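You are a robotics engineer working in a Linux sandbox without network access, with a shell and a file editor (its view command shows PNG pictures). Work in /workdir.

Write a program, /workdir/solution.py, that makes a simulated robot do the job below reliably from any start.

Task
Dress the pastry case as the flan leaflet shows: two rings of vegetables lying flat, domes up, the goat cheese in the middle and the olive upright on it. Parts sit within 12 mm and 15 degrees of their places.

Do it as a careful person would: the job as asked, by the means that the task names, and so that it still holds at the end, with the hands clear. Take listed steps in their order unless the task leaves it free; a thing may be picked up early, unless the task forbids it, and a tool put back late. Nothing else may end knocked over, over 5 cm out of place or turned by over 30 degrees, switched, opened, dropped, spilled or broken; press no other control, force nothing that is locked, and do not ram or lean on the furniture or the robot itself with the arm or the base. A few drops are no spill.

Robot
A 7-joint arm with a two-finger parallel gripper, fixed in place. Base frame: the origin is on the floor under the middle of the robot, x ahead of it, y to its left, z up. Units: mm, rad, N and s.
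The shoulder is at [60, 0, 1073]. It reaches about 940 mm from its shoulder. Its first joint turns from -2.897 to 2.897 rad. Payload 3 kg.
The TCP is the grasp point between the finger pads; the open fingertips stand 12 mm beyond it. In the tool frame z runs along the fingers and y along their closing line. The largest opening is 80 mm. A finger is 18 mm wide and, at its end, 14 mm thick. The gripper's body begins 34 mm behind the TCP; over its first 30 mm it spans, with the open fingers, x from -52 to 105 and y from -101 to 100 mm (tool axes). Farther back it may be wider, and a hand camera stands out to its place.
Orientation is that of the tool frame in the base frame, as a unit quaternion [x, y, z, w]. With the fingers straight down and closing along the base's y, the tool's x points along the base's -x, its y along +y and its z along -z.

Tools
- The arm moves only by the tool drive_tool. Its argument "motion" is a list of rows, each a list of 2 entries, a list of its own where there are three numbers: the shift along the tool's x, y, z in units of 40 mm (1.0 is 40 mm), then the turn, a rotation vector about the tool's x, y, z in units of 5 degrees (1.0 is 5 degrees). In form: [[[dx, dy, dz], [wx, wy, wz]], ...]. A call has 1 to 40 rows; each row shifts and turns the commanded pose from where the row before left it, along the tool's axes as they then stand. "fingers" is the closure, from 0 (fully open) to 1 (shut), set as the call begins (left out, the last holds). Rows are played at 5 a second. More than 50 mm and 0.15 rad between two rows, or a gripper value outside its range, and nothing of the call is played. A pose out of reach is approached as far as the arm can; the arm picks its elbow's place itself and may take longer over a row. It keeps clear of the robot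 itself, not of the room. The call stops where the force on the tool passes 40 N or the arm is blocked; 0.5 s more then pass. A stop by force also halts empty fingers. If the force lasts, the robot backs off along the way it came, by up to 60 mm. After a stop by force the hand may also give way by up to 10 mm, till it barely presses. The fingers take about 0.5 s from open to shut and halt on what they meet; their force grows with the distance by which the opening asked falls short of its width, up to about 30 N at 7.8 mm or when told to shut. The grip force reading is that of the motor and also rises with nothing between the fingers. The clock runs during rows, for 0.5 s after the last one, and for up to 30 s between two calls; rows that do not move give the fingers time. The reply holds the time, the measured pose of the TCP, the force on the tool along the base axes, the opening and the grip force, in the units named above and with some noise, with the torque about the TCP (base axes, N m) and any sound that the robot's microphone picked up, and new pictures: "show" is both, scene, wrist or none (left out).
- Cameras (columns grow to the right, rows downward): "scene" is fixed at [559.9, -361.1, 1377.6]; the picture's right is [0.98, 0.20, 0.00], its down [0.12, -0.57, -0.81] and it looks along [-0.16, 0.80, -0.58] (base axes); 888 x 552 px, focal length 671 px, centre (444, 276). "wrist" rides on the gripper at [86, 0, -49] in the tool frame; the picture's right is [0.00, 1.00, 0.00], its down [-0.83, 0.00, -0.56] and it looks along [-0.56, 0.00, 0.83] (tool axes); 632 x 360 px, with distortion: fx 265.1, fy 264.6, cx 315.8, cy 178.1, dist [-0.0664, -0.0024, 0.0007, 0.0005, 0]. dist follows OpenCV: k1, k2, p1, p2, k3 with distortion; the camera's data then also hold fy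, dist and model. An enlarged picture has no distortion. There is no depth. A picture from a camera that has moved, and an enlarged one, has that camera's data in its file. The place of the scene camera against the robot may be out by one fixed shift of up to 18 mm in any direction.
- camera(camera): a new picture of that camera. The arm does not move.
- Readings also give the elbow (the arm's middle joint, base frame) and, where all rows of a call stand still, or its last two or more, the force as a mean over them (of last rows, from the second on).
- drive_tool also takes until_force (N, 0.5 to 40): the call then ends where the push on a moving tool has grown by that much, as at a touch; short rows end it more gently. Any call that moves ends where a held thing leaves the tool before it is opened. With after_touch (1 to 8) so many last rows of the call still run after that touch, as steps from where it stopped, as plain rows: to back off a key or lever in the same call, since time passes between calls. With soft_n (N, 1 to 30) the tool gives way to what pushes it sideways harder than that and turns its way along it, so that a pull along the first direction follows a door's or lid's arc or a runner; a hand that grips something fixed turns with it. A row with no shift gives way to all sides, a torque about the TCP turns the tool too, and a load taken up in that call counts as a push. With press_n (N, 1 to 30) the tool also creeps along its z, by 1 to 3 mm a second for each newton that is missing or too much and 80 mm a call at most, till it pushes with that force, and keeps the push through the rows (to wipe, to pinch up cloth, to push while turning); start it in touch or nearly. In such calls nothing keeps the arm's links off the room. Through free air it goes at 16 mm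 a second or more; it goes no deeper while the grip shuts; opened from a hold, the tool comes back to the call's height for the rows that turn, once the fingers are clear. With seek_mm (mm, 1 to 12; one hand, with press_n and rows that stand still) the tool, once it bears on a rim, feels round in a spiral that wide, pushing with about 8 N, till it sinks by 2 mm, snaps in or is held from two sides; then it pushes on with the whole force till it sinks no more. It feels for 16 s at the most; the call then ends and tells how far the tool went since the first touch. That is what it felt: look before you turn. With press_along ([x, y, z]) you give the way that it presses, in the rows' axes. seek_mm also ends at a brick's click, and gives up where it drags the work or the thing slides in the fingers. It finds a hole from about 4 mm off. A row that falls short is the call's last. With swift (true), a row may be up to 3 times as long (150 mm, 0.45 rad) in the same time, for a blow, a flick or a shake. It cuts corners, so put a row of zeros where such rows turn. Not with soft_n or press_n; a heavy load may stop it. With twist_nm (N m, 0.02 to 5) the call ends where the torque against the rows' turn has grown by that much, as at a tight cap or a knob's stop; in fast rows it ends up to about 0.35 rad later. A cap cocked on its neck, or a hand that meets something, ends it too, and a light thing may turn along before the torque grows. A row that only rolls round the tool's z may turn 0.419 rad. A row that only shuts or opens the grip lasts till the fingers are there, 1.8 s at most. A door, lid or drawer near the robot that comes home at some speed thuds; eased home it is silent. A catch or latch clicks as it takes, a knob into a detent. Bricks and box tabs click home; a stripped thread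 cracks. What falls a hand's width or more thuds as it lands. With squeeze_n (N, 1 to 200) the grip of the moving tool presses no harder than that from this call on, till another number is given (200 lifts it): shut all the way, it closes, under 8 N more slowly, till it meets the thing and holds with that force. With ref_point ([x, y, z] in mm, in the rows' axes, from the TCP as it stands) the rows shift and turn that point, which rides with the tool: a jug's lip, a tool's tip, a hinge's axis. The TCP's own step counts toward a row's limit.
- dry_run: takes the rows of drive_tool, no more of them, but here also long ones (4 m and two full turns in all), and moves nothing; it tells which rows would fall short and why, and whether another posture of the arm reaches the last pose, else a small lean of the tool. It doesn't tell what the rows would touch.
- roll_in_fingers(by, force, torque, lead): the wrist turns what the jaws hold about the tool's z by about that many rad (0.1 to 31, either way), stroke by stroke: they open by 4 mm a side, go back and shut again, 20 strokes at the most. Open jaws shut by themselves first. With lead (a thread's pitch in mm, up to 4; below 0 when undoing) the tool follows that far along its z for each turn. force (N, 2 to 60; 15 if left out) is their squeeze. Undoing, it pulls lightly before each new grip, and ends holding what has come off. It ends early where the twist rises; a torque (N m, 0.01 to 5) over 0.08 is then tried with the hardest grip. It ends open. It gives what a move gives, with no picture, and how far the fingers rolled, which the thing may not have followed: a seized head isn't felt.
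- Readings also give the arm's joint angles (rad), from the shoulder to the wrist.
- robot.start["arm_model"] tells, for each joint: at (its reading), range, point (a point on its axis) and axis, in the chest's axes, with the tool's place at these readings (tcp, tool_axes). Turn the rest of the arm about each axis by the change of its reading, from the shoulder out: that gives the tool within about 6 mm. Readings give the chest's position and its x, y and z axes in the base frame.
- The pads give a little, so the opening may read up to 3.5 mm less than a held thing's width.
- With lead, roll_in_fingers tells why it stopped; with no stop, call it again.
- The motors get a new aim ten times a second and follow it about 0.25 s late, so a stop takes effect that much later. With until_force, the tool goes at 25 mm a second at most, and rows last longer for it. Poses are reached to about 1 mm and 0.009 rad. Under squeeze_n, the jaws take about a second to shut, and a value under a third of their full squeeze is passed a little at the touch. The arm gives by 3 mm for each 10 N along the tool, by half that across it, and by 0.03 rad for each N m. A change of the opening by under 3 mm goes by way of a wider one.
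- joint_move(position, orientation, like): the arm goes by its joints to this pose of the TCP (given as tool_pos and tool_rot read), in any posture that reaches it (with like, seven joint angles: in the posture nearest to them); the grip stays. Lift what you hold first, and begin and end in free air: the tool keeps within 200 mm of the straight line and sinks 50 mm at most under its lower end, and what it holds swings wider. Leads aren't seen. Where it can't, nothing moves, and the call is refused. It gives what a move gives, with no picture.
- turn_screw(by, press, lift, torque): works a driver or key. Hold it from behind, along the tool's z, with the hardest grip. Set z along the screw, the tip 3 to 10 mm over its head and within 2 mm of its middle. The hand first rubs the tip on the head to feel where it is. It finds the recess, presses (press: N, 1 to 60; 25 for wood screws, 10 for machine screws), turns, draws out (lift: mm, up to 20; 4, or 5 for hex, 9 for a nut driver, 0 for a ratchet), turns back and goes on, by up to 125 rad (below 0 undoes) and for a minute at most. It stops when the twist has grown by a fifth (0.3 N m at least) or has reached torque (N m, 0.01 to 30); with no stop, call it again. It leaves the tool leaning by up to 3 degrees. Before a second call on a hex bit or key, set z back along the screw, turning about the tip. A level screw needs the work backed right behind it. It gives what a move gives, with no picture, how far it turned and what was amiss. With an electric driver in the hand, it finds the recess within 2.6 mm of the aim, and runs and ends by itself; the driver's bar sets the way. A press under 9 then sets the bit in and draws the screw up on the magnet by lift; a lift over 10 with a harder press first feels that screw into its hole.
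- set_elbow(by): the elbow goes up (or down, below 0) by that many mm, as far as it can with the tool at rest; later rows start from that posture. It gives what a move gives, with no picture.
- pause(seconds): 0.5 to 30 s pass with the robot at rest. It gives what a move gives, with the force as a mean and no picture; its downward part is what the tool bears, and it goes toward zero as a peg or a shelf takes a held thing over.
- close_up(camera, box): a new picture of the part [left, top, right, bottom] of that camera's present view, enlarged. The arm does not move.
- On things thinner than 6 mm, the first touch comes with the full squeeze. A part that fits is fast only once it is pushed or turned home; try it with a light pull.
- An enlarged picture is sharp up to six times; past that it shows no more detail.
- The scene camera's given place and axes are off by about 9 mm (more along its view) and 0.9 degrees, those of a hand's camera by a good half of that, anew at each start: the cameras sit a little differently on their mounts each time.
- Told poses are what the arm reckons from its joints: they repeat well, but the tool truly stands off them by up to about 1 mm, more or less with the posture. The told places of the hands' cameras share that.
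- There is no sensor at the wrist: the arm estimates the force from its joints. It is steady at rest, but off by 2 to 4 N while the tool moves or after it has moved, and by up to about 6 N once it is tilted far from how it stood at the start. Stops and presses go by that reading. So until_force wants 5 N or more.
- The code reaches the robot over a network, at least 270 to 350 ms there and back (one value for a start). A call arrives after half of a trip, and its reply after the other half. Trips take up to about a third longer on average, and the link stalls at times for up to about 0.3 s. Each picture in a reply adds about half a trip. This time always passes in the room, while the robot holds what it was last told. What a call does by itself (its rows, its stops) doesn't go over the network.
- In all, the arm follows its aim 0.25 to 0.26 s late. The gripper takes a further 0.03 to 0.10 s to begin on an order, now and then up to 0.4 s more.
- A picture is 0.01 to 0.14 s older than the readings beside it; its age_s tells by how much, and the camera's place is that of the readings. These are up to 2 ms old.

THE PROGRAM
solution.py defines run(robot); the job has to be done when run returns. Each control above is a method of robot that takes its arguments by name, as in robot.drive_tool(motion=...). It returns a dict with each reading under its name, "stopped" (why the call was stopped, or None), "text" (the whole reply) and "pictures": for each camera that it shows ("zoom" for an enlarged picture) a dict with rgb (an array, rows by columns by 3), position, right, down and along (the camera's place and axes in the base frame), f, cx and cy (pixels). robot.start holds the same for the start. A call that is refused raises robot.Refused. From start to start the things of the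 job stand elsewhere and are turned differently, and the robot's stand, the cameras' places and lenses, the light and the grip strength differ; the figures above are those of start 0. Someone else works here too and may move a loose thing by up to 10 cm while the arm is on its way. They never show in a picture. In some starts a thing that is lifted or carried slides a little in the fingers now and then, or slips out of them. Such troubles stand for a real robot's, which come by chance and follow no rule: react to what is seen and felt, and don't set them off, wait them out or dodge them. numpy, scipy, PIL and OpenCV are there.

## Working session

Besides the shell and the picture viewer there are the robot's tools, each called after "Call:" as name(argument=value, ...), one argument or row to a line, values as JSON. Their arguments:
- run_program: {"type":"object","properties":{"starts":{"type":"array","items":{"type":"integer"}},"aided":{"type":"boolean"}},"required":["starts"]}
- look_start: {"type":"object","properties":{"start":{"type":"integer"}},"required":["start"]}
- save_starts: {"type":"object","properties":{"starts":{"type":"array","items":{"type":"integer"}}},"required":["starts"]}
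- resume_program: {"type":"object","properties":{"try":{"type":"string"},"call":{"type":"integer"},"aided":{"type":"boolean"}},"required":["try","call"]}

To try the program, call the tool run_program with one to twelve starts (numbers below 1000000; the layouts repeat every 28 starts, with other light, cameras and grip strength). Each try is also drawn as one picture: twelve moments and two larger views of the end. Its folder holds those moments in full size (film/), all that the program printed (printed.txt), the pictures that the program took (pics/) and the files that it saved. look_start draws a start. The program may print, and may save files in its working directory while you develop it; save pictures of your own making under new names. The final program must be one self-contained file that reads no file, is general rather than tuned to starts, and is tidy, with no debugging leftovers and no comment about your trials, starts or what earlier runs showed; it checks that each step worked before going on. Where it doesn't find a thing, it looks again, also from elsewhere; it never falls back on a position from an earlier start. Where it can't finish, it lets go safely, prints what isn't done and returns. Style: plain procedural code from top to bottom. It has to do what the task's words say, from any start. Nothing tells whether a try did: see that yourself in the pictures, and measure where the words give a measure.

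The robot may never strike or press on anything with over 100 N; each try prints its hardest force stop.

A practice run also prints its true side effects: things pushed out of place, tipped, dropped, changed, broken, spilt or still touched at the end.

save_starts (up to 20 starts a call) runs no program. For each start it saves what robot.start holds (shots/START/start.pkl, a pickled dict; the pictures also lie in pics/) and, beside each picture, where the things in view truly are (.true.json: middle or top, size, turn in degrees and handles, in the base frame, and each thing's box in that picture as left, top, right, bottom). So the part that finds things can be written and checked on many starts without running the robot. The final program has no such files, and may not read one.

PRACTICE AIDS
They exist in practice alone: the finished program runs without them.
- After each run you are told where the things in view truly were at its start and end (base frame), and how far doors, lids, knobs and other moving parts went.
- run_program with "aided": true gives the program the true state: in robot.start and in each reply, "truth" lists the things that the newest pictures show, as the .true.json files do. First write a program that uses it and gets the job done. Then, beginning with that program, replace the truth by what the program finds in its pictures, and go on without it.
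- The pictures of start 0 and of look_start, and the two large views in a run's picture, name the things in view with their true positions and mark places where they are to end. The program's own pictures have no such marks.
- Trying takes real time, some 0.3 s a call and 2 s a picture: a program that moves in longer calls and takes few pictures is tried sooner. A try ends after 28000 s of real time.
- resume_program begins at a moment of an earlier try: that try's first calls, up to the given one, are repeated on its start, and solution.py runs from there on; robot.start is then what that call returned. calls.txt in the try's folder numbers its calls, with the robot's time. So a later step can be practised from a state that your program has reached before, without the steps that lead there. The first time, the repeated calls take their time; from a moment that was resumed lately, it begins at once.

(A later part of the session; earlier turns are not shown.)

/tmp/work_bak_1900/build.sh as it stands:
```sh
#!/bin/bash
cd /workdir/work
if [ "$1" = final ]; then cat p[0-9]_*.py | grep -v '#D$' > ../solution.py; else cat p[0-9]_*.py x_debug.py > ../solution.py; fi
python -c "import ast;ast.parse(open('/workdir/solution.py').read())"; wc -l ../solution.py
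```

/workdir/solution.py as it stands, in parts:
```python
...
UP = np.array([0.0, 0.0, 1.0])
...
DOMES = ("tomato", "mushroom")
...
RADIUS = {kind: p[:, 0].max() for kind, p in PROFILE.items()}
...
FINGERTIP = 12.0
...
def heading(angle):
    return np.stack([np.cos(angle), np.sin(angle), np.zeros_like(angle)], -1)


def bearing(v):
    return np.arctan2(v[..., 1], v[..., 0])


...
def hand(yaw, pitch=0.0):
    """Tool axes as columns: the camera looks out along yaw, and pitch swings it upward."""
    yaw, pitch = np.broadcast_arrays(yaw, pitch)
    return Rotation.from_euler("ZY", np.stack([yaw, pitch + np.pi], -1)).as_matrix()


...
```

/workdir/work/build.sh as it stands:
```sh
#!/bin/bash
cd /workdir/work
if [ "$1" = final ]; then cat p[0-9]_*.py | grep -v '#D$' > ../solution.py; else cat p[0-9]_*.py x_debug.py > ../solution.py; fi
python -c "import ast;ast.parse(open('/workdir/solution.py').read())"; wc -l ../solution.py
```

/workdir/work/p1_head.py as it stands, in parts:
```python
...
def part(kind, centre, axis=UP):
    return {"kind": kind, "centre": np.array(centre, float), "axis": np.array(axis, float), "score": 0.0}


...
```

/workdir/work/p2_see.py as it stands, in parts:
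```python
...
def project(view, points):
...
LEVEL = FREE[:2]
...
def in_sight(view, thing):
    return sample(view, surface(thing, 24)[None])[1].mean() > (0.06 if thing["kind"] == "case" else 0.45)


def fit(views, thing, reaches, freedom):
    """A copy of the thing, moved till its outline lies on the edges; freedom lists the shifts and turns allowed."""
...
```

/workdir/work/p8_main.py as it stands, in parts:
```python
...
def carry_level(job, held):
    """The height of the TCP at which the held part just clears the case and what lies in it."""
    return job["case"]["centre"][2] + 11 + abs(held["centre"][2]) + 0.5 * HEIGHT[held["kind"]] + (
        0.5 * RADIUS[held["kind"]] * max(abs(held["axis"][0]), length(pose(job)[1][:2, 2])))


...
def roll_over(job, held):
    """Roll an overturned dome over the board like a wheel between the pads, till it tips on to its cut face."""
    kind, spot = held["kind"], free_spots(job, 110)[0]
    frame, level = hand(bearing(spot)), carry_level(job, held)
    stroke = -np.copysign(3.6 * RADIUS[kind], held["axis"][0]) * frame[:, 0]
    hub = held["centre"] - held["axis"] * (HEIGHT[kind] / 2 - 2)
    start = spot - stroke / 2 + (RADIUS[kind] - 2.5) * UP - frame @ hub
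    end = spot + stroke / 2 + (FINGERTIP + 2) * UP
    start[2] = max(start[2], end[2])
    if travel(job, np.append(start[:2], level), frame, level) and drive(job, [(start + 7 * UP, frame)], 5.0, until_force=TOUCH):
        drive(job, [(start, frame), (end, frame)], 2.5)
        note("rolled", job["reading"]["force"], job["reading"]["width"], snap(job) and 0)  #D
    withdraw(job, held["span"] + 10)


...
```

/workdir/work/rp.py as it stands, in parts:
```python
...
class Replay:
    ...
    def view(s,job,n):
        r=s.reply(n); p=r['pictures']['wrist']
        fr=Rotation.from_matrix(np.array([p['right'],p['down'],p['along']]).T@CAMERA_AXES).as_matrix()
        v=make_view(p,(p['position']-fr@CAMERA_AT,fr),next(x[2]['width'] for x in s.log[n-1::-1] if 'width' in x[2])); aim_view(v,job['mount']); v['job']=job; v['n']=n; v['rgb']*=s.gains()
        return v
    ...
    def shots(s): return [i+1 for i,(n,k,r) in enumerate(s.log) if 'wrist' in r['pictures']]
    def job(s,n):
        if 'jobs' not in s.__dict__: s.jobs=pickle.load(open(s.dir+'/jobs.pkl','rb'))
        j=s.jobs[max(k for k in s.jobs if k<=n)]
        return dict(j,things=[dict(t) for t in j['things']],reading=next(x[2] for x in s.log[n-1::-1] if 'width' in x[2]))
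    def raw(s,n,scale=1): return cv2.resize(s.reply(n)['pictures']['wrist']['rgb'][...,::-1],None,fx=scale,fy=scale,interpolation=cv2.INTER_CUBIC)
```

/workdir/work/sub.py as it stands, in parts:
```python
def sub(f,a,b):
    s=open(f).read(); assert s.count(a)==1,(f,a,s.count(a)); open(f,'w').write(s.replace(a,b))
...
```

```bash
cd /workdir/work && cat p6_arm.py p7_plan.py; cat x_debug.py x_resume.py x_s3.py x_stage2.py
```

```text
# ---------------------------------------------------------------- the hand and its room to move

def hand(yaw, pitch=0.0):
    """Tool axes as columns: the camera looks out along yaw, and pitch swings it upward."""
    yaw, pitch = np.broadcast_arrays(yaw, pitch)
    return Rotation.from_euler("ZY", np.stack([yaw, pitch + np.pi], -1)).as_matrix()


def lean_and_yaw(tcp, frame):
    """The hand's lean from straight down, its yaw, and the last joint's turn from the middle of its range."""
    lean = unit(np.cross(-UP, frame[..., 2])) * angle_between(-UP, frame[..., 2])[..., None]
    middle = bearing(tcp - SHOULDER) + np.pi / 4
    twist = wrap(bearing(Rotation.from_rotvec(-lean).apply(-frame[..., 0])) - middle)
    return lean, middle + twist, twist


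def wrist(tcp, frame):
    """The centres of the arm's last two joints."""
    last = tcp - 207 * frame[..., 2]
    return last, last + 88 * unit(np.cross(frame[..., 2], np.cross(SHOULDER - last, frame[..., 2])))


def strain(tcp, frame):
    """0 for an easy pose, rising to 1 at the limit of the arm's reach or of its last two joints."""
    reach = wrist(tcp, frame)[1] - SHOULDER
    span = length(reach)
    droop = np.arccos(np.clip((span ** 2 + FOREARM ** 2 - UPPER_ARM ** 2) / (2 * span * FOREARM), -1, 1))
    forearm = np.arcsin(reach[..., 2] / span) - droop
    pointing = np.arctan2(frame[..., 2, 2], np.sum(frame[..., 2] * heading(bearing(reach)), axis=-1))
    return np.max([ramp(span, 680, 712), ramp(wrap(pointing - forearm), 0.1, 0.33),
                   ramp(abs(lean_and_yaw(tcp, frame)[2]), 2.1, 2.55)], axis=0)


def hand_points(tcp, frame, width):
    """Points on the hand for each of several poses, and the room that each point needs."""
    tips = [(x, y, z) for z, xs in ((12, (-5.5, 0, 5.5)), (10.5, (-8, 8)), (7, (-9, -4, 4, 9)), (1, (-9, 0, 9)))
            for x in xs for y in (0, 5, 10, 15)]
    shanks = [(x, y, z) for z, ys in ((-6, (0, 15)), (-15, (8, 21)), (-24, (14, 26))) for x in (-9, 9) for y in ys]
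    fingers = np.array(tips + shanks, float)
    body = [(x, y, -37) for x in (-20, 20) for y in np.linspace(-101, 101, 11)]
    body += [(x, y, z) for x, z in ((-27, -100), (27, -100)) for y in (-101, 101)]
    body += [(x, y, z) for x, z in ((-54, -46), (-54, -85), (98, -49), (113, -71), (76, -64)) for y in (-14, 0, 14)]
    spread = np.broadcast_to(width, len(tcp))[:, None, None] / 2 * np.array([0, 1, 0])
    local = np.concatenate([fingers + spread, (fingers + spread) * [1, -1, 1], body + 0 * spread], axis=1)
    joints = np.stack([tcp - 125 * frame[..., 2], *wrist(tcp, frame)], axis=1)
    points = np.concatenate([tcp[:, None] + local @ frame.transpose(0, 2, 1), joints], axis=1)
    return points, np.concatenate([np.zeros(2 * len(fingers)), np.full(len(body), 2.0), [48, 62, 66]])


def upright_distance(job, points):
    """Distance from the leaflet and from whatever may stand beyond the table's ends."""
    board, leaflet = job["board"], job["leaflet"]
    distance = board["half"][0] + 200 - abs((points - board["centre"]) @ board["axes"][0])
    offset = points - leaflet["foot"]
    face = UP * np.sin(LEAFLET_LEAN) - heading(leaflet["angle"] + np.pi / 2) * np.cos(LEAFLET_LEAN)
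    beside = abs(offset @ heading(leaflet["angle"])) - LEAFLET_WIDTH / 2 - 20
    return np.minimum(distance, np.max([offset @ face, beside, offset[..., 2] - 275], axis=0) - 12)


def clearance(job, points, needs, things, most):
    """For each set of points, the least height over the ground and the least gap to anything else, up to most."""
    needs = np.broadcast_to(needs, points.shape[:2])
    over = points[..., 2] - ground(job, points, 3.0) - needs
    gap = np.minimum(upright_distance(job, points) - needs, most)
    low = over < most + 45
    spots = points[low]
    if len(spots):
        nearest = solid_distance(spots, job["case"]["centre"], UP, CASE_WALL)
        for thing in things:
            close = np.all(abs(spots[:, :2] - thing["centre"][:2]) < 25 + most + needs[low, None], axis=1)
            nearest[close] = np.minimum(nearest[close], thing_distance(spots[close], thing))
        gap[low] = np.minimum(gap[low], nearest - needs[low])
    return over.min(axis=1), gap.min(axis=1)


# ---------------------------------------------------------------- moving

def pose(job):
    return np.array(job["reading"]["tool_pos"], float), Rotation.from_quat(job["reading"]["tool_rot"]).as_matrix()


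def path(poses, step):
    """Poses in small steps through the given ones, never turning the last joint across its stop."""
    places, frames = [poses[0][0]], [poses[0][1]]
    for start, end in zip(poses, poses[1:]):
        (lean, yaw, _), (next_lean, next_yaw, _) = lean_and_yaw(*start), lean_and_yaw(*end)
        rows = max(length(end[0] - start[0]) / step, np.hypot(length(next_lean - lean), next_yaw - yaw) / 0.125)
        for t in np.linspace(0, 1, int(np.ceil(rows - 1e-6)) + 1)[1:]:
            places.append(start[0] + t * (end[0] - start[0]))
            frames.append(turn(lean + t * (next_lean - lean)) @ hand(yaw + t * (next_yaw - yaw)))
    return np.array(places), np.array(frames)


def drive(job, poses, step=45.0, **options):
    """Move through the poses; tell whether the hand arrived."""
    places, frames = path([pose(job)] + poses, step)
    if len(places) == 1:
        return True
    shifts = np.einsum("nij,ni->nj", frames[:-1], np.diff(places, axis=0)) / 40
    turns = Rotation.from_matrix(frames[:-1].transpose(0, 2, 1) @ frames[1:]).as_rotvec(degrees=True) / 5
    rows = np.stack([shifts, turns], axis=1).tolist() + [STILL]
    for first in range(0, len(rows), 40):
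        job["reading"] = job["robot"].drive_tool(motion=rows[first:first + 40], **options)
        if job["reading"]["stopped"]:
            break
    tcp, frame = pose(job)
    note("drive", len(rows), tcp - places[-1], job["reading"]["stopped"]) if job["reading"]["stopped"] or length(tcp - places[-1]) > 2 else 0  #D
    return length(tcp - places[-1]) < 3.0 and Rotation.from_matrix(frame.T @ frames[-1]).magnitude() < 0.04


def set_fingers(job, width, **options):
    job["reading"] = job["robot"].drive_tool(motion=[STILL] * 2, fingers=float(np.clip(1 - width / 80, 0, 1)), **options)


def travel(job, tcp, frame, level=None):
    """Rise to a level above the things, cross over by a way that clears the leaflet, and sink to the pose."""
    start, now = pose(job)
    if level is None:
        level = job["board"]["centre"][2] + 75
    ends = [(np.append(place[:2], max(place[2], level)), axes) for place, axes in ((start, now), (tcp, frame))]
    routes = []
    for back, up in ((0, 0), (0, 30), (50, 0), (100, 20), (160, 60), (220, 150)):
        detour = [(place - back * heading(bearing(place)) + up * UP, axes) for place, axes in ends]
        route = [ends[0], *(detour if back or up else ()), ends[1]]
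        places, frames = path(route, 20.0)
        points, needs = hand_points(places, frames, job["reading"]["width"])
        room = np.min(clearance(job, points, needs, job["things"], 8.0))
        overreach = np.any(strain(places, frames)[1:-1] >= 1)
        routes.append((min(room, 6.0) - 3 * overreach - (back + up) / 200, route))
        if routes[-1][0] >= 6.0:
            break
    return drive(job, max(routes, key=lambda entry: entry[0])[1] + [(tcp, frame)])


def snap(job):
    """A view from the hand camera."""
    picture = job["robot"].camera(camera="wrist")["pictures"]["wrist"]
    frame = Rotation.from_matrix(np.array([picture["right"], picture["down"], picture["along"]]).T @ CAMERA_AXES).as_matrix()
    view = make_view(picture, (picture["position"] - frame @ CAMERA_AT, frame), job["reading"]["width"])
    view["rgb"] *= job["gains"]
    aim_view(view, job["mount"])
    if "leaflet" in job:
        view["job"] = job
    return view


def look(job, spot, height, yaw, slant=0.0, pitch=0.0):
    """View a spot from this height, as nearly as the arm can with this yaw, pitch and slant of the sight line."""
    yaws, pitches, aims = combinations(yaw + np.arange(-12, 12) * np.pi / 12, pitch + np.arange(-4, 5) * 0.15,
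                                       np.arange(0.2, 0.7, 0.075))
    frames = hand(yaws, pitches)
    sight = heading(yaws) * np.sin(aims - pitches)[:, None] - UP * np.cos(aims - pitches)[:, None]
    places = spot + sight * height / sight[:, 2:] - frames @ CAMERA_AT
    cost = (0.5 * abs(wrap(yaws - yaw)) + abs(pitches - pitch) + 1.5 * abs(aims - pitches - slant)
            + 0.5 * strain(places, frames) + 9 * (strain(places, frames) > 0.8))
    room = np.min(clearance(job, *hand_points(places, frames, 80.0), job["things"], 20.0), axis=0)
    best = np.argmin(cost - room / 4)
    travel(job, places[best], frames[best])
    return snap(job)


# ---------------------------------------------------------------- choosing how to grip and how to set down

def yaw_change(job, places, frames):
    return abs(lean_and_yaw(places, frames)[1] - lean_and_yaw(*pose(job))[1])


def grips(thing):
    """Ways to take a part between the pads: tool axes, the point on the pads' middle line, its width there, a cost."""
    kind, axis = thing["kind"], thing["axis"]
    lying = kind not in DOMES and tilt(thing) > 1.0
    frames, pads, spans, costs = [], [], [], []
    for top in (axis, -axis) if lying else (axis * np.sign(axis[2]),):
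        spins, pitches = combinations(bearing(top) + np.radians(np.arange(0, 360, 180 if lying else 7.5)),
                                      np.radians(np.arange(-60, 61, 2.5) if lying else np.arange(-72, 73, 8)))
        if kind in DOMES:
            pad = axis * ((8.0 if tilt(thing) < 1.0 else 2.0) - HEIGHT[kind] / 2)
        else:
            pad = top * (0.0 if lying else 11.5 - HEIGHT[kind] / 2)
        frames.append(turn(unit(np.cross(UP, top)) * angle_between(UP, top)) @ hand(spins, pitches))
        pads.append(np.tile(thing["centre"] + pad, (len(spins), 1)))
        spans.append(np.full(len(spins), 2 * RADIUS[kind]))
        costs.append(abs(pitches) * np.where(pitches < 0, 11.0, 8.0))
    if lying:
        for side, span, most in ((np.pi / 2, HEIGHT[kind], 40), (0.0, 2 * RADIUS[kind], 10)):
            yaws, pitches = combinations(bearing(axis) + side + np.array([0, np.pi]), np.radians(np.arange(-most, most + 1, 10)))
            frames.append(hand(yaws, pitches))
            pads.append(np.tile(thing["centre"], (len(yaws), 1)))
            spans.append(np.full(len(yaws), span))
            costs.append(14.0 + 5 * abs(pitches) + (0.0 if side else 12.0))
    return map(np.concatenate, (frames, pads, spans, costs))


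def crosswise(held):
    """Whether the held part lies so far across the fingers that it can only be set down on its side."""
    return abs(held["axis"][2]) < 0.3


def plan_grip(job, thing, like=None):
    """The best pose and opening for taking the part, or None; like is a pose to keep near to."""
    centred = best_grip(job, thing, like, (0.0,))
    if centred and centred["cost"] < 3.0:
        return centred
    return min(filter(None, (centred, best_grip(job, thing, like, (-4.0, 4.0)))), key=lambda grip: grip["cost"], default=None)


def best_grip(job, thing, like, offsets):
    """The best of the grips that have the part this far off the pads' middle line, or None."""
    frames, pads, spans, costs = grips(thing)
    index, depths, gaps, offsets = combinations(np.arange(len(frames)), (2.0, 3.5, 5.0), (6.0, 3.5, 1.8), offsets)
    depths = depths + (0.0 if thing["kind"] in DOMES else 1.0)
    frames, spans, costs = frames[index], spans[index], costs[index]
    places = pads[index] - (FINGERTIP - depths)[:, None] * frames[..., 2] - offsets[:, None] * frames[..., 0]
    effort = strain(places, frames)
    costs += 3 * effort + 4 * abs(frames[:, 2, 1]) - 0.8 * gaps + abs(offsets) + 0.3 * yaw_change(job, places, frames)
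    costs += 0.5 * abs(depths - (5.0 if thing["kind"] in DOMES else 6.0 if thing["kind"] == "olive" else 3.0))
    for place, frame, penalty in job["failed"] + ([(*like, -1.5)] if like else []):
        costs += penalty * (length(places - place) < 25) * (np.einsum("nij,ij->n", frames, frame) > 2.9)
    able = np.flatnonzero((effort < 1) & (frames[:, 2, 2] < -0.5))
    if not len(able):
        return None
    places, frames, spans, gaps, costs = (column[able] for column in (places, frames, spans, gaps, costs))
    over, gap = clearance(job, *hand_points(places, frames, spans + 2 * gaps), without(job["things"], thing), 6.0)
    costs += 3 * np.maximum(2.8 - over, 0) + 1.2 * (6.0 - gap) + 3 * np.maximum(2.0 - gap, 0)
    costs[(over < 1.2) | (gap < -1.0)] = np.inf
    best = costs.argmin()
    if np.isinf(costs[best]):
        return None
    note("grip", show(thing), "cost %.1f over %.1f gap %.1f open %.1f" % (costs[best], over[best], gap[best], gaps[best]), show_pose(places[best], frames[best]))  #D
    return {"pose": (places[best], frames[best]), "span": spans[best], "width": spans[best] + 2 * gaps[best],
            "cost": costs[best]}


def plan_release(job, held, spot, leeway, slant):
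    """The best pose for setting the held part down on the spot, within leeway of it and slant of flat."""
    kind, axis = held["kind"], held["axis"] * -np.sign(held["axis"][2] + 1e-9)
    flat = 0.0 if crosswise(held) else np.arctan2(axis[0], -axis[2])
    eased = np.unique(np.minimum(np.radians(np.arange(0, slant + 1, 3)), abs(flat)))
    steps = np.arange(-3, 4) * leeway / 3 if leeway else [0.0]
    yaws, slants, along, aside = combinations(np.radians(np.arange(0, 360, 5)), eased, steps, steps)
    frames = hand(yaws, flat - np.sign(flat) * slants)
    upness = abs((frames @ axis)[:, 2:])
    sag = np.max(PROFILE[kind][:, 0] * np.sqrt(1 - np.minimum(upness, 1) ** 2)
                 - (PROFILE[kind][:, 1] - HEIGHT[kind] / 2) * upness, axis=1)
    centres = spot + np.c_[along, aside, sag + 1.0]
    places = centres - frames @ held["centre"]
    effort, miss = strain(places, frames), np.hypot(along, aside)
    able = np.flatnonzero((effort < 1) & (miss <= 1.05 * leeway))
    if not len(able):
        return None
    places, frames, centres, slants, effort, miss = (c[able] for c in (places, frames, centres, slants, effort, miss))
    width = max(job["reading"]["width"] + 3.6, held["span"] + (8.0 if kind == "olive" else 2.4))
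    beside = [thing for thing in job["things"] if thing["centre"][2] > spot[2] - 5]
    over, gap = clearance(job, *hand_points(places, frames, width), beside, 5.0)
    rim = centres[:, None] + RADIUS[kind] * heading(np.arange(24) * np.pi / 12) - (HEIGHT[kind] / 2 - 2) * UP
    room = clearance(job, rim, 0.0, beside, 3.0)[1]
    lift = np.maximum(2.0 - over, 0)
    costs = (0.3 * miss + 0.03 * miss ** 2 - 1.0 * gap - 1.5 * np.minimum(gap, 2.5) - 1.2 * room + 14 * slants
             + 1.5 * lift + 2 * effort + 0.25 * yaw_change(job, places, frames))
    best = costs.argmin()
    note("release", "cost %.1f gap %.1f room %.1f miss %.1f lift %.1f flat %.0f slant %.0f" % (costs[best], gap[best], room[best], miss[best], lift[best], np.degrees(flat), np.degrees(slants[best])), show_pose(places[best], frames[best]))  #D
    return {"pose": (places[best] + lift[best] * UP, frames[best]), "width": width, "cost": costs[best],
            "gap": min(gap[best], room[best]), "lift": lift[best], "foot": centres[best] * [1, 1, 0] + spot[2] * UP}


def free_spots(job, room_wanted):
    """Spots on the board within easy reach, those with the most room round them and near the hand first."""
    board = job["board"]
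    spots = plane(board["centre"], board["angle"], board["half"] - 50, 20.0).reshape(-1, 3)
    room = np.min([length((spots - job["case"]["centre"])[:, :2]) - 137]
                  + [length((spots - thing["centre"])[:, :2]) - 20 for thing in job["things"]], axis=0)
    merit = (np.minimum(room, room_wanted) - 0.05 * length(spots - pose(job)[0])
             - 0.4 * np.maximum(abs(length(spots[:, :2] - SHOULDER[:2]) - 560) - 90, 0))
    return spots[np.argsort(-merit)]


def plan_parking(job, held):
    """Where to lay the held part on the board so that it can be gripped afresh."""
    room, slant = (130, 18) if held["kind"] == "olive" else (70, 36)
    plans = [plan_release(job, held, spot, 0.0, slant) for spot in free_spots(job, room)[:16:3]]
    return min(filter(None, plans), key=lambda plan: round(plan["cost"]), default=None)


def plan_push(job, thing):
    """Where the shut fingers start and end to push the part out into the open, and the tool's axes; or None."""
    others, shape, pushes = without(job["things"], thing), surface(thing) - thing["centre"], []
    ring = (RADIUS[thing["kind"]] + 22) * heading(np.arange(48) * np.pi / 24) + (shape[:, 2].min() + 5) * UP

    def free_share(centre):
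        return np.mean(np.min(clearance(job, (centre + ring)[:, None], 0.0, others, 3.0), axis=0) > 0)

    for angle, quarter in zip(*combinations(np.arange(16) * np.pi / 8, np.arange(4))):
        way, frames = heading(angle), hand(np.full(3, angle + quarter * np.pi / 2))
        behind = np.min(shape @ way) - (15 if quarter % 2 else 8)
        track = thing["centre"] * [1, 1, 0] + np.outer(behind + np.array([-5, 5, 16]), way)
        track[:, 2] = 2.0 - clearance(job, *hand_points(track, frames, 0.0), others, 3.0)[0].min()
        gap = clearance(job, *hand_points(track, frames, 0.0), others, 3.0)[1].min()
        bite = thing["centre"][2] + shape[:, 2].max() + FINGERTIP - track[0, 2]
        gain = free_share(thing["centre"] + 14 * way) - free_share(thing["centre"])
        if gain > 0 and gap > 0.5 and bite > 2.5 and strain(track, frames).max() < 1:
            rolling = length(np.cross(way, thing["axis"] * [1, 1, 0]))
            pushes.append((gain * (1 - 0.4 * rolling) + 0.01 * gap, track[0], track[-1], frames[0]))
    return max(pushes, key=lambda push: push[0])[1:] if pushes else None


import copy, pickle, time, traceback
np.set_printoptions(precision=1, suppress=True, linewidth=250)
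_S = {"out": None, "n": 0, "log": [], "jobs": {}}
def show(t): return "%s(%.0f,%.0f,%.1f|%d|%.2f)" % (t["kind"][:3], *t["centre"], np.degrees(tilt(t)), t["score"])
def show_pose(p, f):
    l, y, t = lean_and_yaw(p, f)
    return "yaw %.0f lean %.0f strain %.1f" % (np.degrees(y), np.degrees(length(l)), strain(p, f))
def note(*x, job=None):
    if job: _S["jobs"][_S["n"]] = copy.deepcopy({k: v for k, v in job.items() if k not in ("robot", "reading")})
    print("[%d]" % _S["n"], *x, file=_S["out"], flush=True)
_run = run
class _Robot:
    def __init__(s, r): s.r = r; s.start = r.start; s.Refused = r.Refused
    def __getattr__(s, name):
        def call(**k):
            r = getattr(s.r, name)(**k); _S["n"] += 1
            _S["log"].append((name, k, dict(r, pictures={c: dict(p, rgb=None) for c, p in r.get("pictures", {}).items()})))
            return r
        return call
def run(robot):
    _S["out"] = open("out.txt", "w"); t0 = time.process_time()
    try: _run(_Robot(robot))
    finally:
        note("cpu", time.process_time() - t0)
        pickle.dump((robot.start, _S["log"]), open("log.pkl", "wb")); pickle.dump(_S["jobs"], open("jobs.pkl", "wb"))

def _resumed(robot):
    jobs = pickle.load(open("/workdir/runs/%s/jobs.pkl" % _FROM, "rb"))
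    job = dict(jobs[max(k for k in jobs if k <= _AT)], robot=robot, reading=robot.start, failed=[])
    if "width" not in job["reading"]: job["reading"] = robot.pause(seconds=0.5)
    _script(job)

_run = _resumed

_FROM, _AT = "016_start114", 48
_grips = grips
def _steep(thing):
    frames, pads, spans, costs = _grips(thing)
    return frames, pads, spans, 20 * abs(np.arcsin(frames[:, 2, 0]) - 0.85)
def _script(job):
    global grips
    for kind, k in (("tomato", 0), ("mushroom", 0), ("tomato", -1), ("mushroom", -1), ("mushroom", 0), ("tomato", 0)):
        note("=== stage", kind, job=job)
        thing = sorted([t for t in job["things"] if t["kind"] == kind and tilt(t) < .01 and t["centre"][2] > 768], key=lambda t: t["centre"][0])
        if not thing: continue
        thing = thing[k]
        grips = _steep
        chosen = approach(job, thing); held = chosen and pick_up(job, *chosen)
        grips = _grips
        if not held: continue
        spot = free_spots(job, 110)[0]
        travel(job, spot + 30 * UP, hand(bearing(spot) + 0.5, -0.62)); withdraw(job, held["span"] + 8); search_round(job, spot)
        for _ in range(2):
            over = [t for t in job["things"] if t["kind"] == kind and tilt(t) > 1]
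            note("overturned", *map(show, over))
            if over: move_part(job, over[0], plan_parking)

_dress = dress
def _take(job, kind, k=0):
    thing = [t for t in job["things"] if t["kind"] == kind][k]
    chosen = approach(job, thing)
    return chosen and pick_up(job, *chosen)
def _stage(job):
    rng = np.random.default_rng(int(job["robot"].start["pictures"]["wrist"]["rgb"].astype(int).sum()))
    mode = rng.integers(4); b = job["board"]; c = job["case"]["centre"] - RIM_OVER_FILLING * UP
    note("STAGE", mode, job=job)
    if mode in (0, 2, 3):
        held = _take(job, "olive" if mode == 0 else ("mushroom", "tomato", "courgette")[rng.integers(3)], rng.integers(3) if mode else 0)
        if not held: return
        spot = c + rng.uniform(30, 90) * heading(rng.uniform(0, 6.3))
        travel(job, spot + 48 * UP, hand(bearing(spot), 0.25 if mode < 3 else 0.6))
        set_fingers(job, 80.0); search_round(job, spot)
    else:
        held = _take(job, "olive")
        if not held: return
        along = (c - b["centre"]) @ b["axes"][0]
        edge = b["centre"] + np.array([min(along + 230, 330), b["half"][1], -12]) @ b["axes"]
        spot = edge + 38 * b["axes"][1]
        travel(job, spot + 26 * UP, hand(facing(job) + rng.uniform(0.4, 1.1) * rng.choice([-1, 1]), 0.8))
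        withdraw(job, 40.0); search_round(job, spot)
        o = nearest(job, "olive", spot, 80)
        if o:
            y = (surface(o) - edge) @ b["axes"][1]; fr = hand(facing(job)); p = o["centre"] * [1, 1, 0] + (edge[2] + 14.5) * UP
            s = p + (y.max() - (o["centre"] - edge) @ b["axes"][1] + 12) * b["axes"][1]
            set_fingers(job, 0.0); travel(job, s + 20 * UP, fr); drive(job, [(s, fr)], 3.0)
            e = s - (y.min() + 4) * b["axes"][1]
            drive(job, [(e, fr)], 1.5); drive(job, [(e + 4 * b["axes"][1], fr), (e + 40 * UP, fr)], 10.0)
            set_fingers(job, 80.0); search_round(job, spot)
def dress(job):
    empty = _dress(job)
    if empty: return empty
    _stage(job)
    return _dress(job)
```

```bash
cd /workdir/work && cp -r /workdir/work /tmp/work_bak_1915 && cat sub.py && python - <<'E'
from sub import *
sub('p7_plan.py','''        costs.append(abs(pitches) * np.where(pitches < 0, 11.0, 8.0))
''','''        # An overturned dome is taken at a slant, so that righting the hand begins to turn it over.
        slants = pitches - (0.8 if kind in DOMES and axis[2] < -0.5 else 0.0)
        costs.append(abs(slants) * np.where(slants < 0, 11.0, 8.0))
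''')
sub('p8_main.py','''    frame, level = hand(bearing(spot)), carry_level(job, held)
    stroke = -np.copysign(3.6 * RADIUS[kind], held["axis"][0]) * frame[:, 0]
''','''    way = np.copysign(1.0, held["axis"][0])
    frame, level = hand(bearing(spot), 0.25 * way), carry_level(job, held)
    stroke = way * 3.0 * RADIUS[kind] * heading(bearing(spot))
''')
sub('p8_main.py','''    end = spot + stroke / 2 + (FINGERTIP + 2) * UP
''','''    end = spot + stroke / 2 + (FINGERTIP + 3) * UP
''')
E
./build.sh && cat x_resume.py x_s3.py >> ../solution.py; cat lg.sh e59.py; ls ../runs | tail -5
```

```text
def sub(f,a,b):
    s=open(f).read(); assert s.count(a)==1,(f,a,s.count(a)); open(f,'w').write(s.replace(a,b))
def between(f,a,b,new):
    s=open(f).read(); i=s.index(a); j=s.index(b,i) if b else len(s); open(f,'w').write(s[:i]+new+s[j:])
1566 ../solution.py
#!/bin/bash
# lg.sh run from to
awk -v a=$2 -v b=$3 '{n=substr($1,2)+0} n>=a&&n<=b' /workdir/runs/$1/out.txt | awk '!(/release/ && p~/release/){print} {p=$0}' | sed 's/ strain 0.0//; s/: the force on the tool changed.*/ FORCE/; s/ over [0-9.]* gap 6.0 open 6.0//' | cut -c1-${4:-150}
from rp import *
import sys
R=Replay(sys.argv[1]); ns=[int(l[1:l.index(']')]) for l in open(R.dir+'/out.txt') if '] rolled' in l]
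ims=[]
for n in ns:
    m=max(k for k in R.shots() if k<n)
    ims.append(np.vstack([R.raw(k)[160:360,200:430] for k in (m,n)]))
cv2.imwrite('t.png',np.hstack(ims))
016_start39
016_start68
016_start94
017_start114
018_start114
```

Call:
resume_program(
  try="016_start114",
  call=48,
)

```text
start 114: the program ran to its end; ended at 834 s after 294 calls; force stops 0; side effects: none; picture: runs/019_start114/film.png
truly, at the start (base frame, mm): pastry case middle [509.0, 382.0, 775.0], turned -45.0 degrees; tomato half middle [291.0, 448.0, 772.0], turned 141.0 degrees; courgette round middle [224.0, 503.0, 770.0], turned 93.0 degrees; aubergine round middle [766.0, 407.0, 758.0], turned 143.0 degrees; tomato half middle [555.0, 612.0, 760.0], turned -17.0 degrees; courgette round middle [239.0, 401.0, 765.0], turned 67.0 degrees; aubergine round middle [608.0, 180.0, 770.0], turned 123.0 degrees; tomato half middle [399.0, 559.0, 772.0], turned 86.0 degrees; courgette round middle [335.0, 615.0, 770.0], turned -22.0 degrees; aubergine round middle [827.0, 122.0, 770.0], turned 33.0 degrees; tomato half middle [449.0, 605.0, 772.0], turned -38.0 degrees; courgette round middle [384.0, 656.0, 770.0], turned 136.0 degrees; aubergine round middle [689.0, 472.0, 758.0], turned -131.0 degrees; onion round middle [684.0, 54.0, 770.0], turned -19.0 degrees; mushroom cap middle [290.0, 352.0, 766.0], turned -41.0 degrees; onion round middle [568.0, 73.0, 765.0], turned -141.0 degrees
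truly, at the end (base frame, mm): pastry case middle [509.0, 382.0, 775.0], turned -45.0 degrees; tomato half middle [208.0, 599.0, 772.0], turned 116.0 degrees; courgette round middle [222.0, 503.0, 770.0], turned 93.0 degrees; aubergine round middle [766.0, 407.0, 758.0], turned 143.0 degrees; tomato half middle [555.0, 612.0, 760.0], turned -17.0 degrees; courgette round middle [238.0, 401.0, 765.0], turned 67.0 degrees; aubergine round middle [608.0, 180.0, 770.0], turned 123.0 degrees; tomato half middle [399.0, 559.0, 772.0], turned 86.0 degrees; courgette round middle [335.0, 615.0, 770.0], turned -22.0 degrees; aubergine round middle [827.0, 122.0, 770.0], turned 33.0 degrees; tomato half middle [279.0, 536.0, 772.0], turned -162.0 degrees; courgette round middle [384.0, 656.0, 770.0], turned 136.0 degrees; aubergine round middle [689.0, 472.0, 758.0], turned -131.0 degrees; onion round middle [684.0, 54.0, 770.0], turned -19.0 degrees; mushroom cap middle [290.0, 352.0, 766.0], turned -41.0 degrees; onion round middle [568.0, 73.0, 765.0], turned -141.0 degrees
```

```bash
cd /workdir/work && grep -E "stage|overturned|rolled|held|LOST|grip .*\|1[0-9][0-9]" ../runs/019_start114/out.txt | cut -c1-150; rm -f t.png; python e59.py 019_start114
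```

```text
[0] === stage tomato
[10] held 0.77 -> 0.72 [1.6 0.  8.9] [-0.2  0.   0.3] turn -2
[22] overturned tom(220,603,772.6|179|0.63)
[22] grip tom(220,603,772.6|179|0.63) cost -4.5 over 10.8 gap 6.0 open 6.0 yaw 134 lean 48 strain 0.0
[24] grip tom(220,604,773.1|176|0.90) cost -5.4 over 9.2 gap 6.0 open 6.0 yaw 133 lean 50 strain 0.0
[26] grip tom(219,603,774.3|176|0.94) cost -5.7 over 10.1 gap 6.0 open 6.0 yaw 133 lean 50 strain 0.0
[32] held 0.38 -> 0.50 [-6.6 -0.  12.9] [0.3 0.  0.8] turn -1
[36] rolled [0.2, 0.8, 0.7] 37.0 0
[39] LOST OR MISSED [209.8 598.5 818.8] 79.9
[49] overturned
[49] === stage mushroom
[59] held 0.68 -> 0.75 [ 0.7 -0.   9.8] [-1.1  0.  -0.9] turn 15
[71] overturned mus(311,482,770.8|176|0.74)
[71] grip mus(311,482,770.8|176|0.74) cost -4.3 over 5.3 gap 6.0 open 6.0 yaw 133 lean 51 strain 0.0
[73] grip mus(310,482,770.9|179|0.72) cost -5.7 over 7.6 gap 6.0 open 6.0 yaw 123 lean 48 strain 0.0
[75] grip mus(310,482,772.1|179|0.72) cost -5.9 over 8.5 gap 6.0 open 6.0 yaw 125 lean 48 strain 0.0
[81] held 0.77 -> 0.87 [-4.7  0.  11.9] [-1.1  0.  -1.1] turn -19
[85] rolled [-0.4, 1.3, -0.2] 32.0 0
[88] LOST OR MISSED [302.8 476.7 819.5] 79.9
[98] overturned
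[98] === stage tomato
[108] held 0.72 -> 0.73 [ 1.5 -0.   7.7] [-1.   0.  -0.8] turn 11
[120] overturned tom(290,530,773.3|176|0.84)
[120] grip tom(290,530,773.3|176|0.84) cost -4.4 over 9.5 gap 6.0 open 6.0 yaw 140 lean 51 strain 0.0
[122] grip tom(290,530,773.6|176|0.92) cost -5.5 over 9.9 gap 6.0 open 6.0 yaw 131 lean 49 strain 0.0
[124] grip tom(289,529,774.7|176|0.85) cost -5.8 over 10.8 gap 6.0 open 6.0 yaw 132 lean 49 strain 0.0
[130] held 0.00 -> 0.57 [-6.7  0.  13.4] [1.9 0.  2.7] turn -2
[134] rolled [-1.5, 1.0, 0.6] 37.0 0
[137] LOST OR MISSED [275.4 529.3 818.9] 79.9
[147] overturned
[147] === stage mushroom
[157] held 0.77 -> 0.90 [ 0.8 -0.   9.4] [-0.4  0.  -0. ] turn -2
[169] overturned mus(321,421,770.8|177|0.72)
[169] grip mus(321,421,770.8|177|0.72) cost -4.4 over 6.6 gap 6.0 open 6.0 yaw 138 lean 50 strain 0.0
[171] grip mus(321,421,771.0|178|0.67) cost -5.6 over 6.8 gap 6.0 open 6.0 yaw 127 lean 49 strain 0.0
[173] grip mus(320,421,772.1|176|0.71) cost -5.7 over 6.5 gap 6.0 open 6.0 yaw 125 lean 50 strain 0.0
[179] held 0.12 -> 0.89 [-5.7  0.  11.8] [0.8 0.  1.7] turn -2
[183] rolled [-0.5, 0.5, 0.2] 31.7 0
[186] LOST OR MISSED [301.9 420.8 818. ] 79.5
[196] overturned
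[196] === stage mushroom
[206] held 0.68 -> 0.79 [-0.   0.   9.1] [1.3 0.  2.6] turn -19
[218] overturned mus(315,426,770.8|176|0.71)
[218] grip mus(315,426,770.8|176|0.71) cost -4.2 over 5.4 gap 6.0 open 6.0 yaw 141 lean 49 strain 0.0
[220] grip mus(314,426,771.0|178|0.73) cost -5.7 over 7.6 gap 6.0 open 6.0 yaw 125 lean 49 strain 0.0
[222] grip mus(314,425,771.9|177|0.73) cost -5.9 over 7.4 gap 6.0 open 6.0 yaw 121 lean 50 strain 0.0
[228] held 0.80 -> 0.85 [-5.1  0.  11.5] [-0.2  0.   0.4] turn -1
[232] rolled [1.3, 0.4, 1.0] 31.7 0
[235] LOST OR MISSED [302.1 421.2 818. ] 79.9
[245] overturned
[245] === stage tomato
[255] held 0.75 -> 0.73 [1.8 0.  8.9] [-1.2  0.  -1.2] turn 12
[267] overturned tom(226,604,773.3|176|0.64)
[267] grip tom(226,604,773.3|176|0.64) cost -4.3 over 9.5 gap 6.0 open 6.0 yaw 138 lean 48 strain 0.0
[269] grip tom(226,605,773.6|177|0.93) cost -5.5 over 9.9 gap 6.0 open 6.0 yaw 129 lean 49 strain 0.0
[271] grip tom(226,604,774.1|176|0.93) cost -5.8 over 10.2 gap 6.0 open 6.0 yaw 131 lean 47 strain 0.0
[277] held 0.72 -> 0.80 [-6.9  0.  13.2] [-0.   0.   0.6] turn -1
[281] rolled [-0.4, 1.1, 0.9] 37.3 0
[284] LOST OR MISSED [208.5 598.6 818.1] 79.9
[294] overturned
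```

View /workdir/work/t.png

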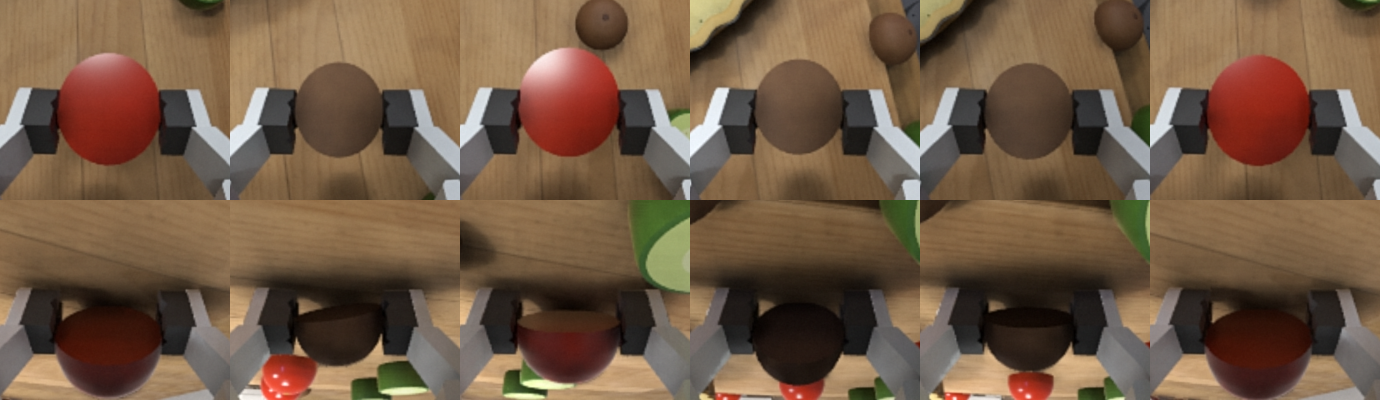

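```bash
cd /workdir/work && ./build.sh && cat e19.py rp.py summ.py && (OMP_NUM_THREADS=1 python e19.py 0 > /tmp/e0.txt 2>&1 & OMP_NUM_THREADS=1 python e19.py 1 > /tmp/e1.txt 2>&1; wait; cat /tmp/e0.txt /tmp/e1.txt | cut -c1-250)
```

```text
1566 ../solution.py
# full stock on the nine recorded surveys against truth
from rp import *
import sys
for s in S1[int(sys.argv[1])::2]:
    job,vs,T=stage1(s); t0=time.process_time()
    take_full_stock(job,[v for v in vs if v['tag']!='high'][-9:])
    pickle.dump(job['things'],open(f'things{s}.pkl','wb'))
    err=[]
    for t in T:
        k=kind_of(t)
        if k in(None,'case'): continue
        n=nearest(job,k,np.array(t['centre']),15); err.append(99 if n is None else length(n['centre']-t['centre']))
    print(s,len(job['things']),'cpu %.0f'%(time.process_time()-t0),'err max %.1f mean %.1f'%(max(err),np.mean(err)),' '.join('%s %.2f-%.2f'%(k[:3],min(x),max(x)) for k in COUNT for x in [[t['score'] for t in job['things'] if t['kind']==k] or [0]]), [int(np.degrees(tilt(t))) for t in job['things'] if tilt(t)>.01])
# loads a run's log; view(n) gives the wrist view of call n
from lib import *
import os,time
class Replay:
    class Refused(Exception): pass
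    def __init__(s,run):
        s.dir=f'/workdir/runs/{run}'; s.start,s.log=pickle.load(open(s.dir+'/log.pkl','rb')); s.n=0
        s.files={}
        for c in ('wrist','scene'):
            fs=sorted(glob.glob(f'{s.dir}/pics/*_{c}.png'),key=lambda f:int(os.path.basename(f).split('_')[0]))
            calls=[i+1 for i,(n,k,r) in enumerate(s.log) if c in r['pictures']]
            s.files.update({(n,c):f for n,f in zip(calls,fs[len(fs)-len(calls):])})
    def reply(s,n):
        name,k,r=s.log[n-1]; r=dict(r)
        r['pictures']={c:dict(p,rgb=cv2.imread(s.files[n,c])[...,::-1].copy()) for c,p in r['pictures'].items()}
        return r
    def __getattr__(s,name):
        def call(**k):
            s.n+=1
            assert s.log[s.n-1][0]==name,(s.n,name,s.log[s.n-1][0])
            return s.reply(s.n)
        return call
    def view(s,job,n):
        r=s.reply(n); p=r['pictures']['wrist']
        fr=Rotation.from_matrix(np.array([p['right'],p['down'],p['along']]).T@CAMERA_AXES).as_matrix()
        v=make_view(p,(p['position']-fr@CAMERA_AT,fr),next(x[2]['width'] for x in s.log[n-1::-1] if 'width' in x[2])); aim_view(v,job['mount']); v['job']=job; v['n']=n; v['rgb']*=s.gains()
        return v
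    def gains(s):
        if 'g' not in s.__dict__: s.g=balance([make_view(s.reply(n)['pictures']['wrist']) for n in s.shots()[:4]])
        return s.g
    def shots(s): return [i+1 for i,(n,k,r) in enumerate(s.log) if 'wrist' in r['pictures']]
    def job(s,n):
        if 'jobs' not in s.__dict__: s.jobs=pickle.load(open(s.dir+'/jobs.pkl','rb'))
        j=s.jobs[max(k for k in s.jobs if k<=n)]
        return dict(j,things=[dict(t) for t in j['things']],reading=next(x[2] for x in s.log[n-1::-1] if 'width' in x[2]))
    def raw(s,n,scale=1): return cv2.resize(s.reply(n)['pictures']['wrist']['rgb'][...,::-1],None,fx=scale,fy=scale,interpolation=cv2.INTER_CUBIC)
import sys,re
for r in sys.argv[1:]:
    L=open(f'/workdir/runs/{r}/out.txt').read().strip().split('\n'); print('##',r,L[-1]); o=[]
    for l in L:
        n=l[1:l.index(']')]
        if '=== place' in l: w=l.split(); o.append(f'| {n}:{w[4][:3]}{w[3]}'+(f'.{w[6]}' if w[6]!='0' else ''))
        for k in ('searched','LOST','stock','final','dig'):
            if f'] {k}' in l: o.append(k.upper()[:5])
        if '] STAGE' in l: o.append('\n   STAGE'+l[-1])
        m=re.search(r'\] case .* \[(.*)\]$',l)
        if m and max(abs(float(x)) for x in m.group(1).split())>3: o.append('CASE'+m.group(1))
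        m=re.search(r'held (\S+) -> (\S+) .* turn (\S+)',l)
        if m and float(m.group(2))>max(.35,1.5*float(m.group(1))): o.append('slid(%s)'%m.group(3))
        if '] drive' in l and 'None' not in l: o.append('STOP')
    print(' '.join(o))
0 20 cpu 11 err max 2.8 mean 2.3 tom 0.91-0.98 cou 0.94-0.95 aub 0.84-0.91 oni 0.73-0.88 mus 0.93-0.98 che 1.28-1.28 oli 0.83-0.83 [30, 29, 30]
4 20 cpu 11 err max 1.6 mean 1.2 tom 0.93-0.97 cou 0.86-0.94 aub 0.77-0.82 oni 0.84-0.91 mus 0.96-0.97 che 1.37-1.37 oli 0.84-0.84 [33]
8 20 cpu 11 err max 1.6 mean 0.9 tom 0.89-0.94 cou 0.93-0.95 aub 0.84-0.96 oni 0.83-0.89 mus 0.87-0.96 che 1.52-1.52 oli 0.86-0.86 [25, 25, 25, 17]
10 20 cpu 12 err max 2.1 mean 1.7 tom 0.92-0.97 cou 0.88-0.96 aub 0.84-0.89 oni 0.82-0.88 mus 0.95-0.98 che 1.28-1.28 oli 0.84-0.84 [24, 19, 28]
13 20 cpu 11 err max 1.4 mean 1.1 tom 0.87-0.97 cou 0.94-0.94 aub 0.81-0.91 oni 0.86-0.90 mus 0.95-0.99 che 1.52-1.52 oli 0.91-0.91 [34]
3 20 cpu 12 err max 2.1 mean 1.6 tom 0.88-0.99 cou 0.91-0.93 aub 0.74-0.87 oni 0.86-0.91 mus 0.95-0.97 che 1.41-1.41 oli 0.83-0.83 [25, 30, 21]
6 19 cpu 11 err max 99.0 mean 7.2 tom 0.93-0.96 cou 0.91-0.94 aub 0.82-0.87 oni 0.76-0.80 mus 0.95-0.97 che 1.41-1.41 oli 0.93-0.93 [89, 26, 17, 23]
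9 20 cpu 13 err max 1.8 mean 1.3 tom 0.93-0.98 cou 0.82-0.92 aub 0.79-0.87 oni 0.85-0.91 mus 0.97-0.98 che 1.45-1.45 oli 0.93-0.93 [18, 24]
12 20 cpu 10 err max 7.2 mean 2.0 tom 0.88-0.97 cou 0.91-0.94 aub 0.83-0.93 oni 0.84-0.86 mus 0.82-0.98 che 1.56-1.56 oli 0.93-0.93 [22, 3]
```

```bash
cd /workdir/work && python summ.py 016_start39 016_start112 016_start113 016_start115; grep -nE "stock|place 11|place 10" ../runs/016_start39/out.txt | cut -c1-700
```

```text
## 016_start39 [535] cpu 192.648124052
STOCK STOP STOCK | 48:tom0 slid(-17) | 68:tom1 | 86:tom2 | 104:tom3 | 122:cou4 slid(1) | 140:cou5 | 158:cou6 | 176:cou7 | 194:aub8 | 212:aub9 | 230:aub10 slid(3) | 248:aub11 STOCK | 269:aub11.1 STOCK | 290:aub11.2 | 310:oni12 slid(-1) | 332:oni13 | 352:oni14 | 372:mus15 | 390:mus16 | 408:mus17 slid(-3) | 428:che18 | 450:oli19 FINAL 
   STAGE1 SEARC | 504:oli19 FINAL
## 016_start112 [705] cpu 322.866238776
CASE3.5 5.8 0.  CASE2.5 3.7 0.  CASE3.4 8.9 0.  STOCK STOP STOCK | 116:tom0 | 134:tom1 STOP | 152:tom2 | 170:tom3 | 188:cou4 | 206:cou5 | 226:cou6 | 248:cou7 | 268:aub8 | 286:aub9 | 306:aub10 | 324:aub11 STOP LOST SEARC | 347:aub11.1 slid(0) | 369:oni12 | 387:oni13 slid(-0) | 407:oni14 | 427:mus15 | 447:mus16 | 467:mus17 | 487:che18 slid(5) | 511:oli19 FINAL 
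   STAGE0 SEARC | 563:oli19 | 571:oli19.1 DIG STOP | 613:oni13 | 633:oli19.2 | 655:oli19.3 STOCK | 676:oli19.4 FINAL
## 016_start113 [580] cpu 221.388433531
STOCK STOP STOCK | 48:tom0 slid(-17) | 66:tom1 | 84:tom2 | 102:tom3 | 120:cou4 | 138:cou5 | 156:cou6 | 174:cou7 | 192:aub8 | 210:aub9 | 230:aub10 slid(1) | 250:aub11 slid(1) | 270:oni12 slid(0) | 288:oni13 | 308:oni14 slid(-2) | 326:mus15 | 346:mus16 | 366:mus17 | 384:che18 slid(-1) | 406:oli19 FINAL 
   STAGE1 SEARC | 462:oli19 STOP LOST SEARC | 486:oli19.1 | 508:oli19.2 | 530:oli19.3 STOCK | 551:oli19.4 slid(-0) FINAL
## 016_start115 [590] cpu 221.678002322
STOCK STOP STOCK | 48:tom0 | 52:tom0.1 slid(6) | 70:tom1 | 88:tom2 | 106:tom3 | 124:cou4 | 142:cou5 | 160:cou6 slid(1) | 180:cou7 | 198:aub8 slid(1) | 216:aub9 | 234:aub10 | 252:aub11 slid(2) | 272:oni12 slid(-2) | 292:oni13 slid(-2) | 310:oni14 slid(-2) | 330:mus15 | 350:mus16 | 370:mus17 | 388:che18 slid(0) | 410:oli19 FINAL 
   STAGE1 SEARC SEARC | 480:oli19 | 484:oli19.1 DIG SEARC | 518:oli19.2 STOP | 538:oli19.3 STOCK | 559:oli19.4 slid(0) FINAL
4:[37] stock aub(746,326,770.1|0|0.75) aub(579,95,770.1|0|0.69) aub(667,200,770.1|0|0.69) aub(800,124,770.1|0|0.68) che(713,143,769.6|0|1.21) cou(284,562,770.1|0|0.80) cou(477,640,770.1|0|0.79) cou(223,503,770.1|0|0.78) cou(335,615,770.1|0|0.74) mus(173,559,770.6|0|0.82) mus(224,614,770.6|0|0.79) mus(278,662,770.6|0|0.79) oli(675,327,771.6|0|0.67) oni(761,10,764.7|27|0.81) oni(831,177,770.1|0|0.80) oni(811,354,758.1|0|0.79) tom(387,548,772.1|0|0.88) tom(343,497,772.1|0|0.87) tom(666,474,768.3|24|0.87) tom(290,448,772.1|0|0.86)
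9:[46] stock aub(746,325,770.4|0|0.86) aub(666,198,770.4|0|0.83) aub(800,123,770.4|0|0.81) che(713,142,769.9|0|1.43) che(579,94,769.9|0|1.26) cou(285,562,770.4|0|0.94) cou(478,640,770.4|0|0.92) cou(224,503,770.4|0|0.92) cou(336,615,770.4|0|0.92) mus(174,560,770.9|0|0.97) mus(226,614,770.9|0|0.97) mus(279,663,770.9|0|0.96) oli(675,326,771.9|0|0.80) oni(831,175,770.4|0|0.91) oni(760,9,765.0|27|0.91) oni(811,352,758.4|0|0.87) tom(344,498,772.3|0|0.96) tom(291,449,772.3|0|0.95) tom(389,548,772.3|0|0.94) tom(667,473,768.6|24|0.89)
126:[230] === place 10 aubergine try 0 clock 491.1
139:[248] === place 11 aubergine try 0 clock 528.7
142:[269] stock aub(486,468,779.4|0|0.79) aub(597,408,779.4|0|0.79) aub(422,362,779.4|0|0.71) che(713,142,769.9|0|1.45) che(581,96,777.6|27|1.03) cou(533,477,779.4|0|0.91) cou(603,360,779.4|0|0.87) cou(419,408,779.4|0|0.84) cou(487,290,779.4|0|0.68) mus(174,560,770.9|0|0.95) mus(225,615,770.9|0|0.93) mus(279,663,770.9|0|0.92) oli(675,326,771.9|0|0.87) oni(831,175,770.4|0|0.93) oni(760,9,765.4|27|0.91) oni(811,352,758.4|0|0.88) tom(443,315,781.3|0|0.96) tom(579,316,781.3|0|0.90) tom(579,451,781.3|0|0.90) tom(443,450,781.3|0|0.90)
143:[269] === place 11 aubergine try 1 clock 561.1
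146:[290] stock aub(596,408,779.4|0|0.74) aub(485,469,779.4|0|0.71) aub(422,361,779.4|0|0.68) aub(578,94,770.4|0|0.81) che(713,142,769.9|0|1.35) cou(533,477,779.4|0|0.87) cou(603,360,779.4|0|0.82) cou(487,291,779.4|0|0.76) cou(419,408,779.4|0|0.73) mus(226,615,770.9|0|0.96) mus(174,560,770.9|0|0.94) mus(280,663,770.9|0|0.91) oli(675,326,771.9|0|0.78) oni(760,9,764.9|27|0.91) oni(831,175,770.4|0|0.91) oni(811,352,758.4|0|0.90) tom(578,451,781.3|0|0.93) tom(443,315,781.3|0|0.93) tom(579,316,781.3|0|0.91) tom(443,450,781.3|0|0.88)
147:[290] === place 11 aubergine try 2 clock 596.3
```

```bash
cd /workdir/work && ./lg.sh 016_start39 37 46 200; cat > e60.py <<'E'
from rp import *
R=Replay('016_start39'); job=R.job(48)
ims=[]
for n in R.shots():
    if n>48: break
    v=R.view(job,n); 
    for k,c in (('aubergine',(579,94,770.4)),):
        t=part(k,c)
        if not in_sight(v,t): continue
        x,y=project(v,t['centre']).astype(int); im=cv2.copyMakeBorder(R.raw(n),40,40,40,40,0)[y:y+80,x:x+80]
        im=cv2.resize(im,None,fx=2,fy=2,interpolation=cv2.INTER_CUBIC)
        a=fit([v],t,[4,2.5,2],LEVEL)['score']; b=fit([v],part('cheese',(579,94,769.9)),[4,2.5,2],LEVEL)['score']
        cv2.putText(im,'%d a%.2f c%.2f'%(n,a,b),(2,12),0,.45,(255,0,0),1); ims.append(im)
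cv2.imwrite('t.png',np.hstack(ims))
E
rm -f t.png; python e60.py
```

```text
[37] stock aub(746,326,770.1|0|0.75) aub(579,95,770.1|0|0.69) aub(667,200,770.1|0|0.69) aub(800,124,770.1|0|0.68) che(713,143,769.6|0|1.21) cou(284,562,770.1|0|0.80) cou(477,640,770.1|0|0.79) cou(223,
[43] drive 34 [0.1 1.  7.4] stopped in row 23 FORCE
[43] felt [572.1 189.5 761.6] 0.35050675332661285 [-0.4, 0.4, -0.5] clock: 102.9
[46] mount [-0.8  0.6 -3.6] [0.9 1.5 5.9] [770.9]
[46] table cas(510,382,787.9|0|0.90) [510.5 382.9 761.9] [856.5 330. ] -44.89 0.035 leaflet 0.94
[46] stock aub(746,325,770.4|0|0.86) aub(666,198,770.4|0|0.83) aub(800,123,770.4|0|0.81) che(713,142,769.9|0|1.43) che(579,94,769.9|0|1.26) cou(285,562,770.4|0|0.94) cou(478,640,770.4|0|0.92) cou(224,
```

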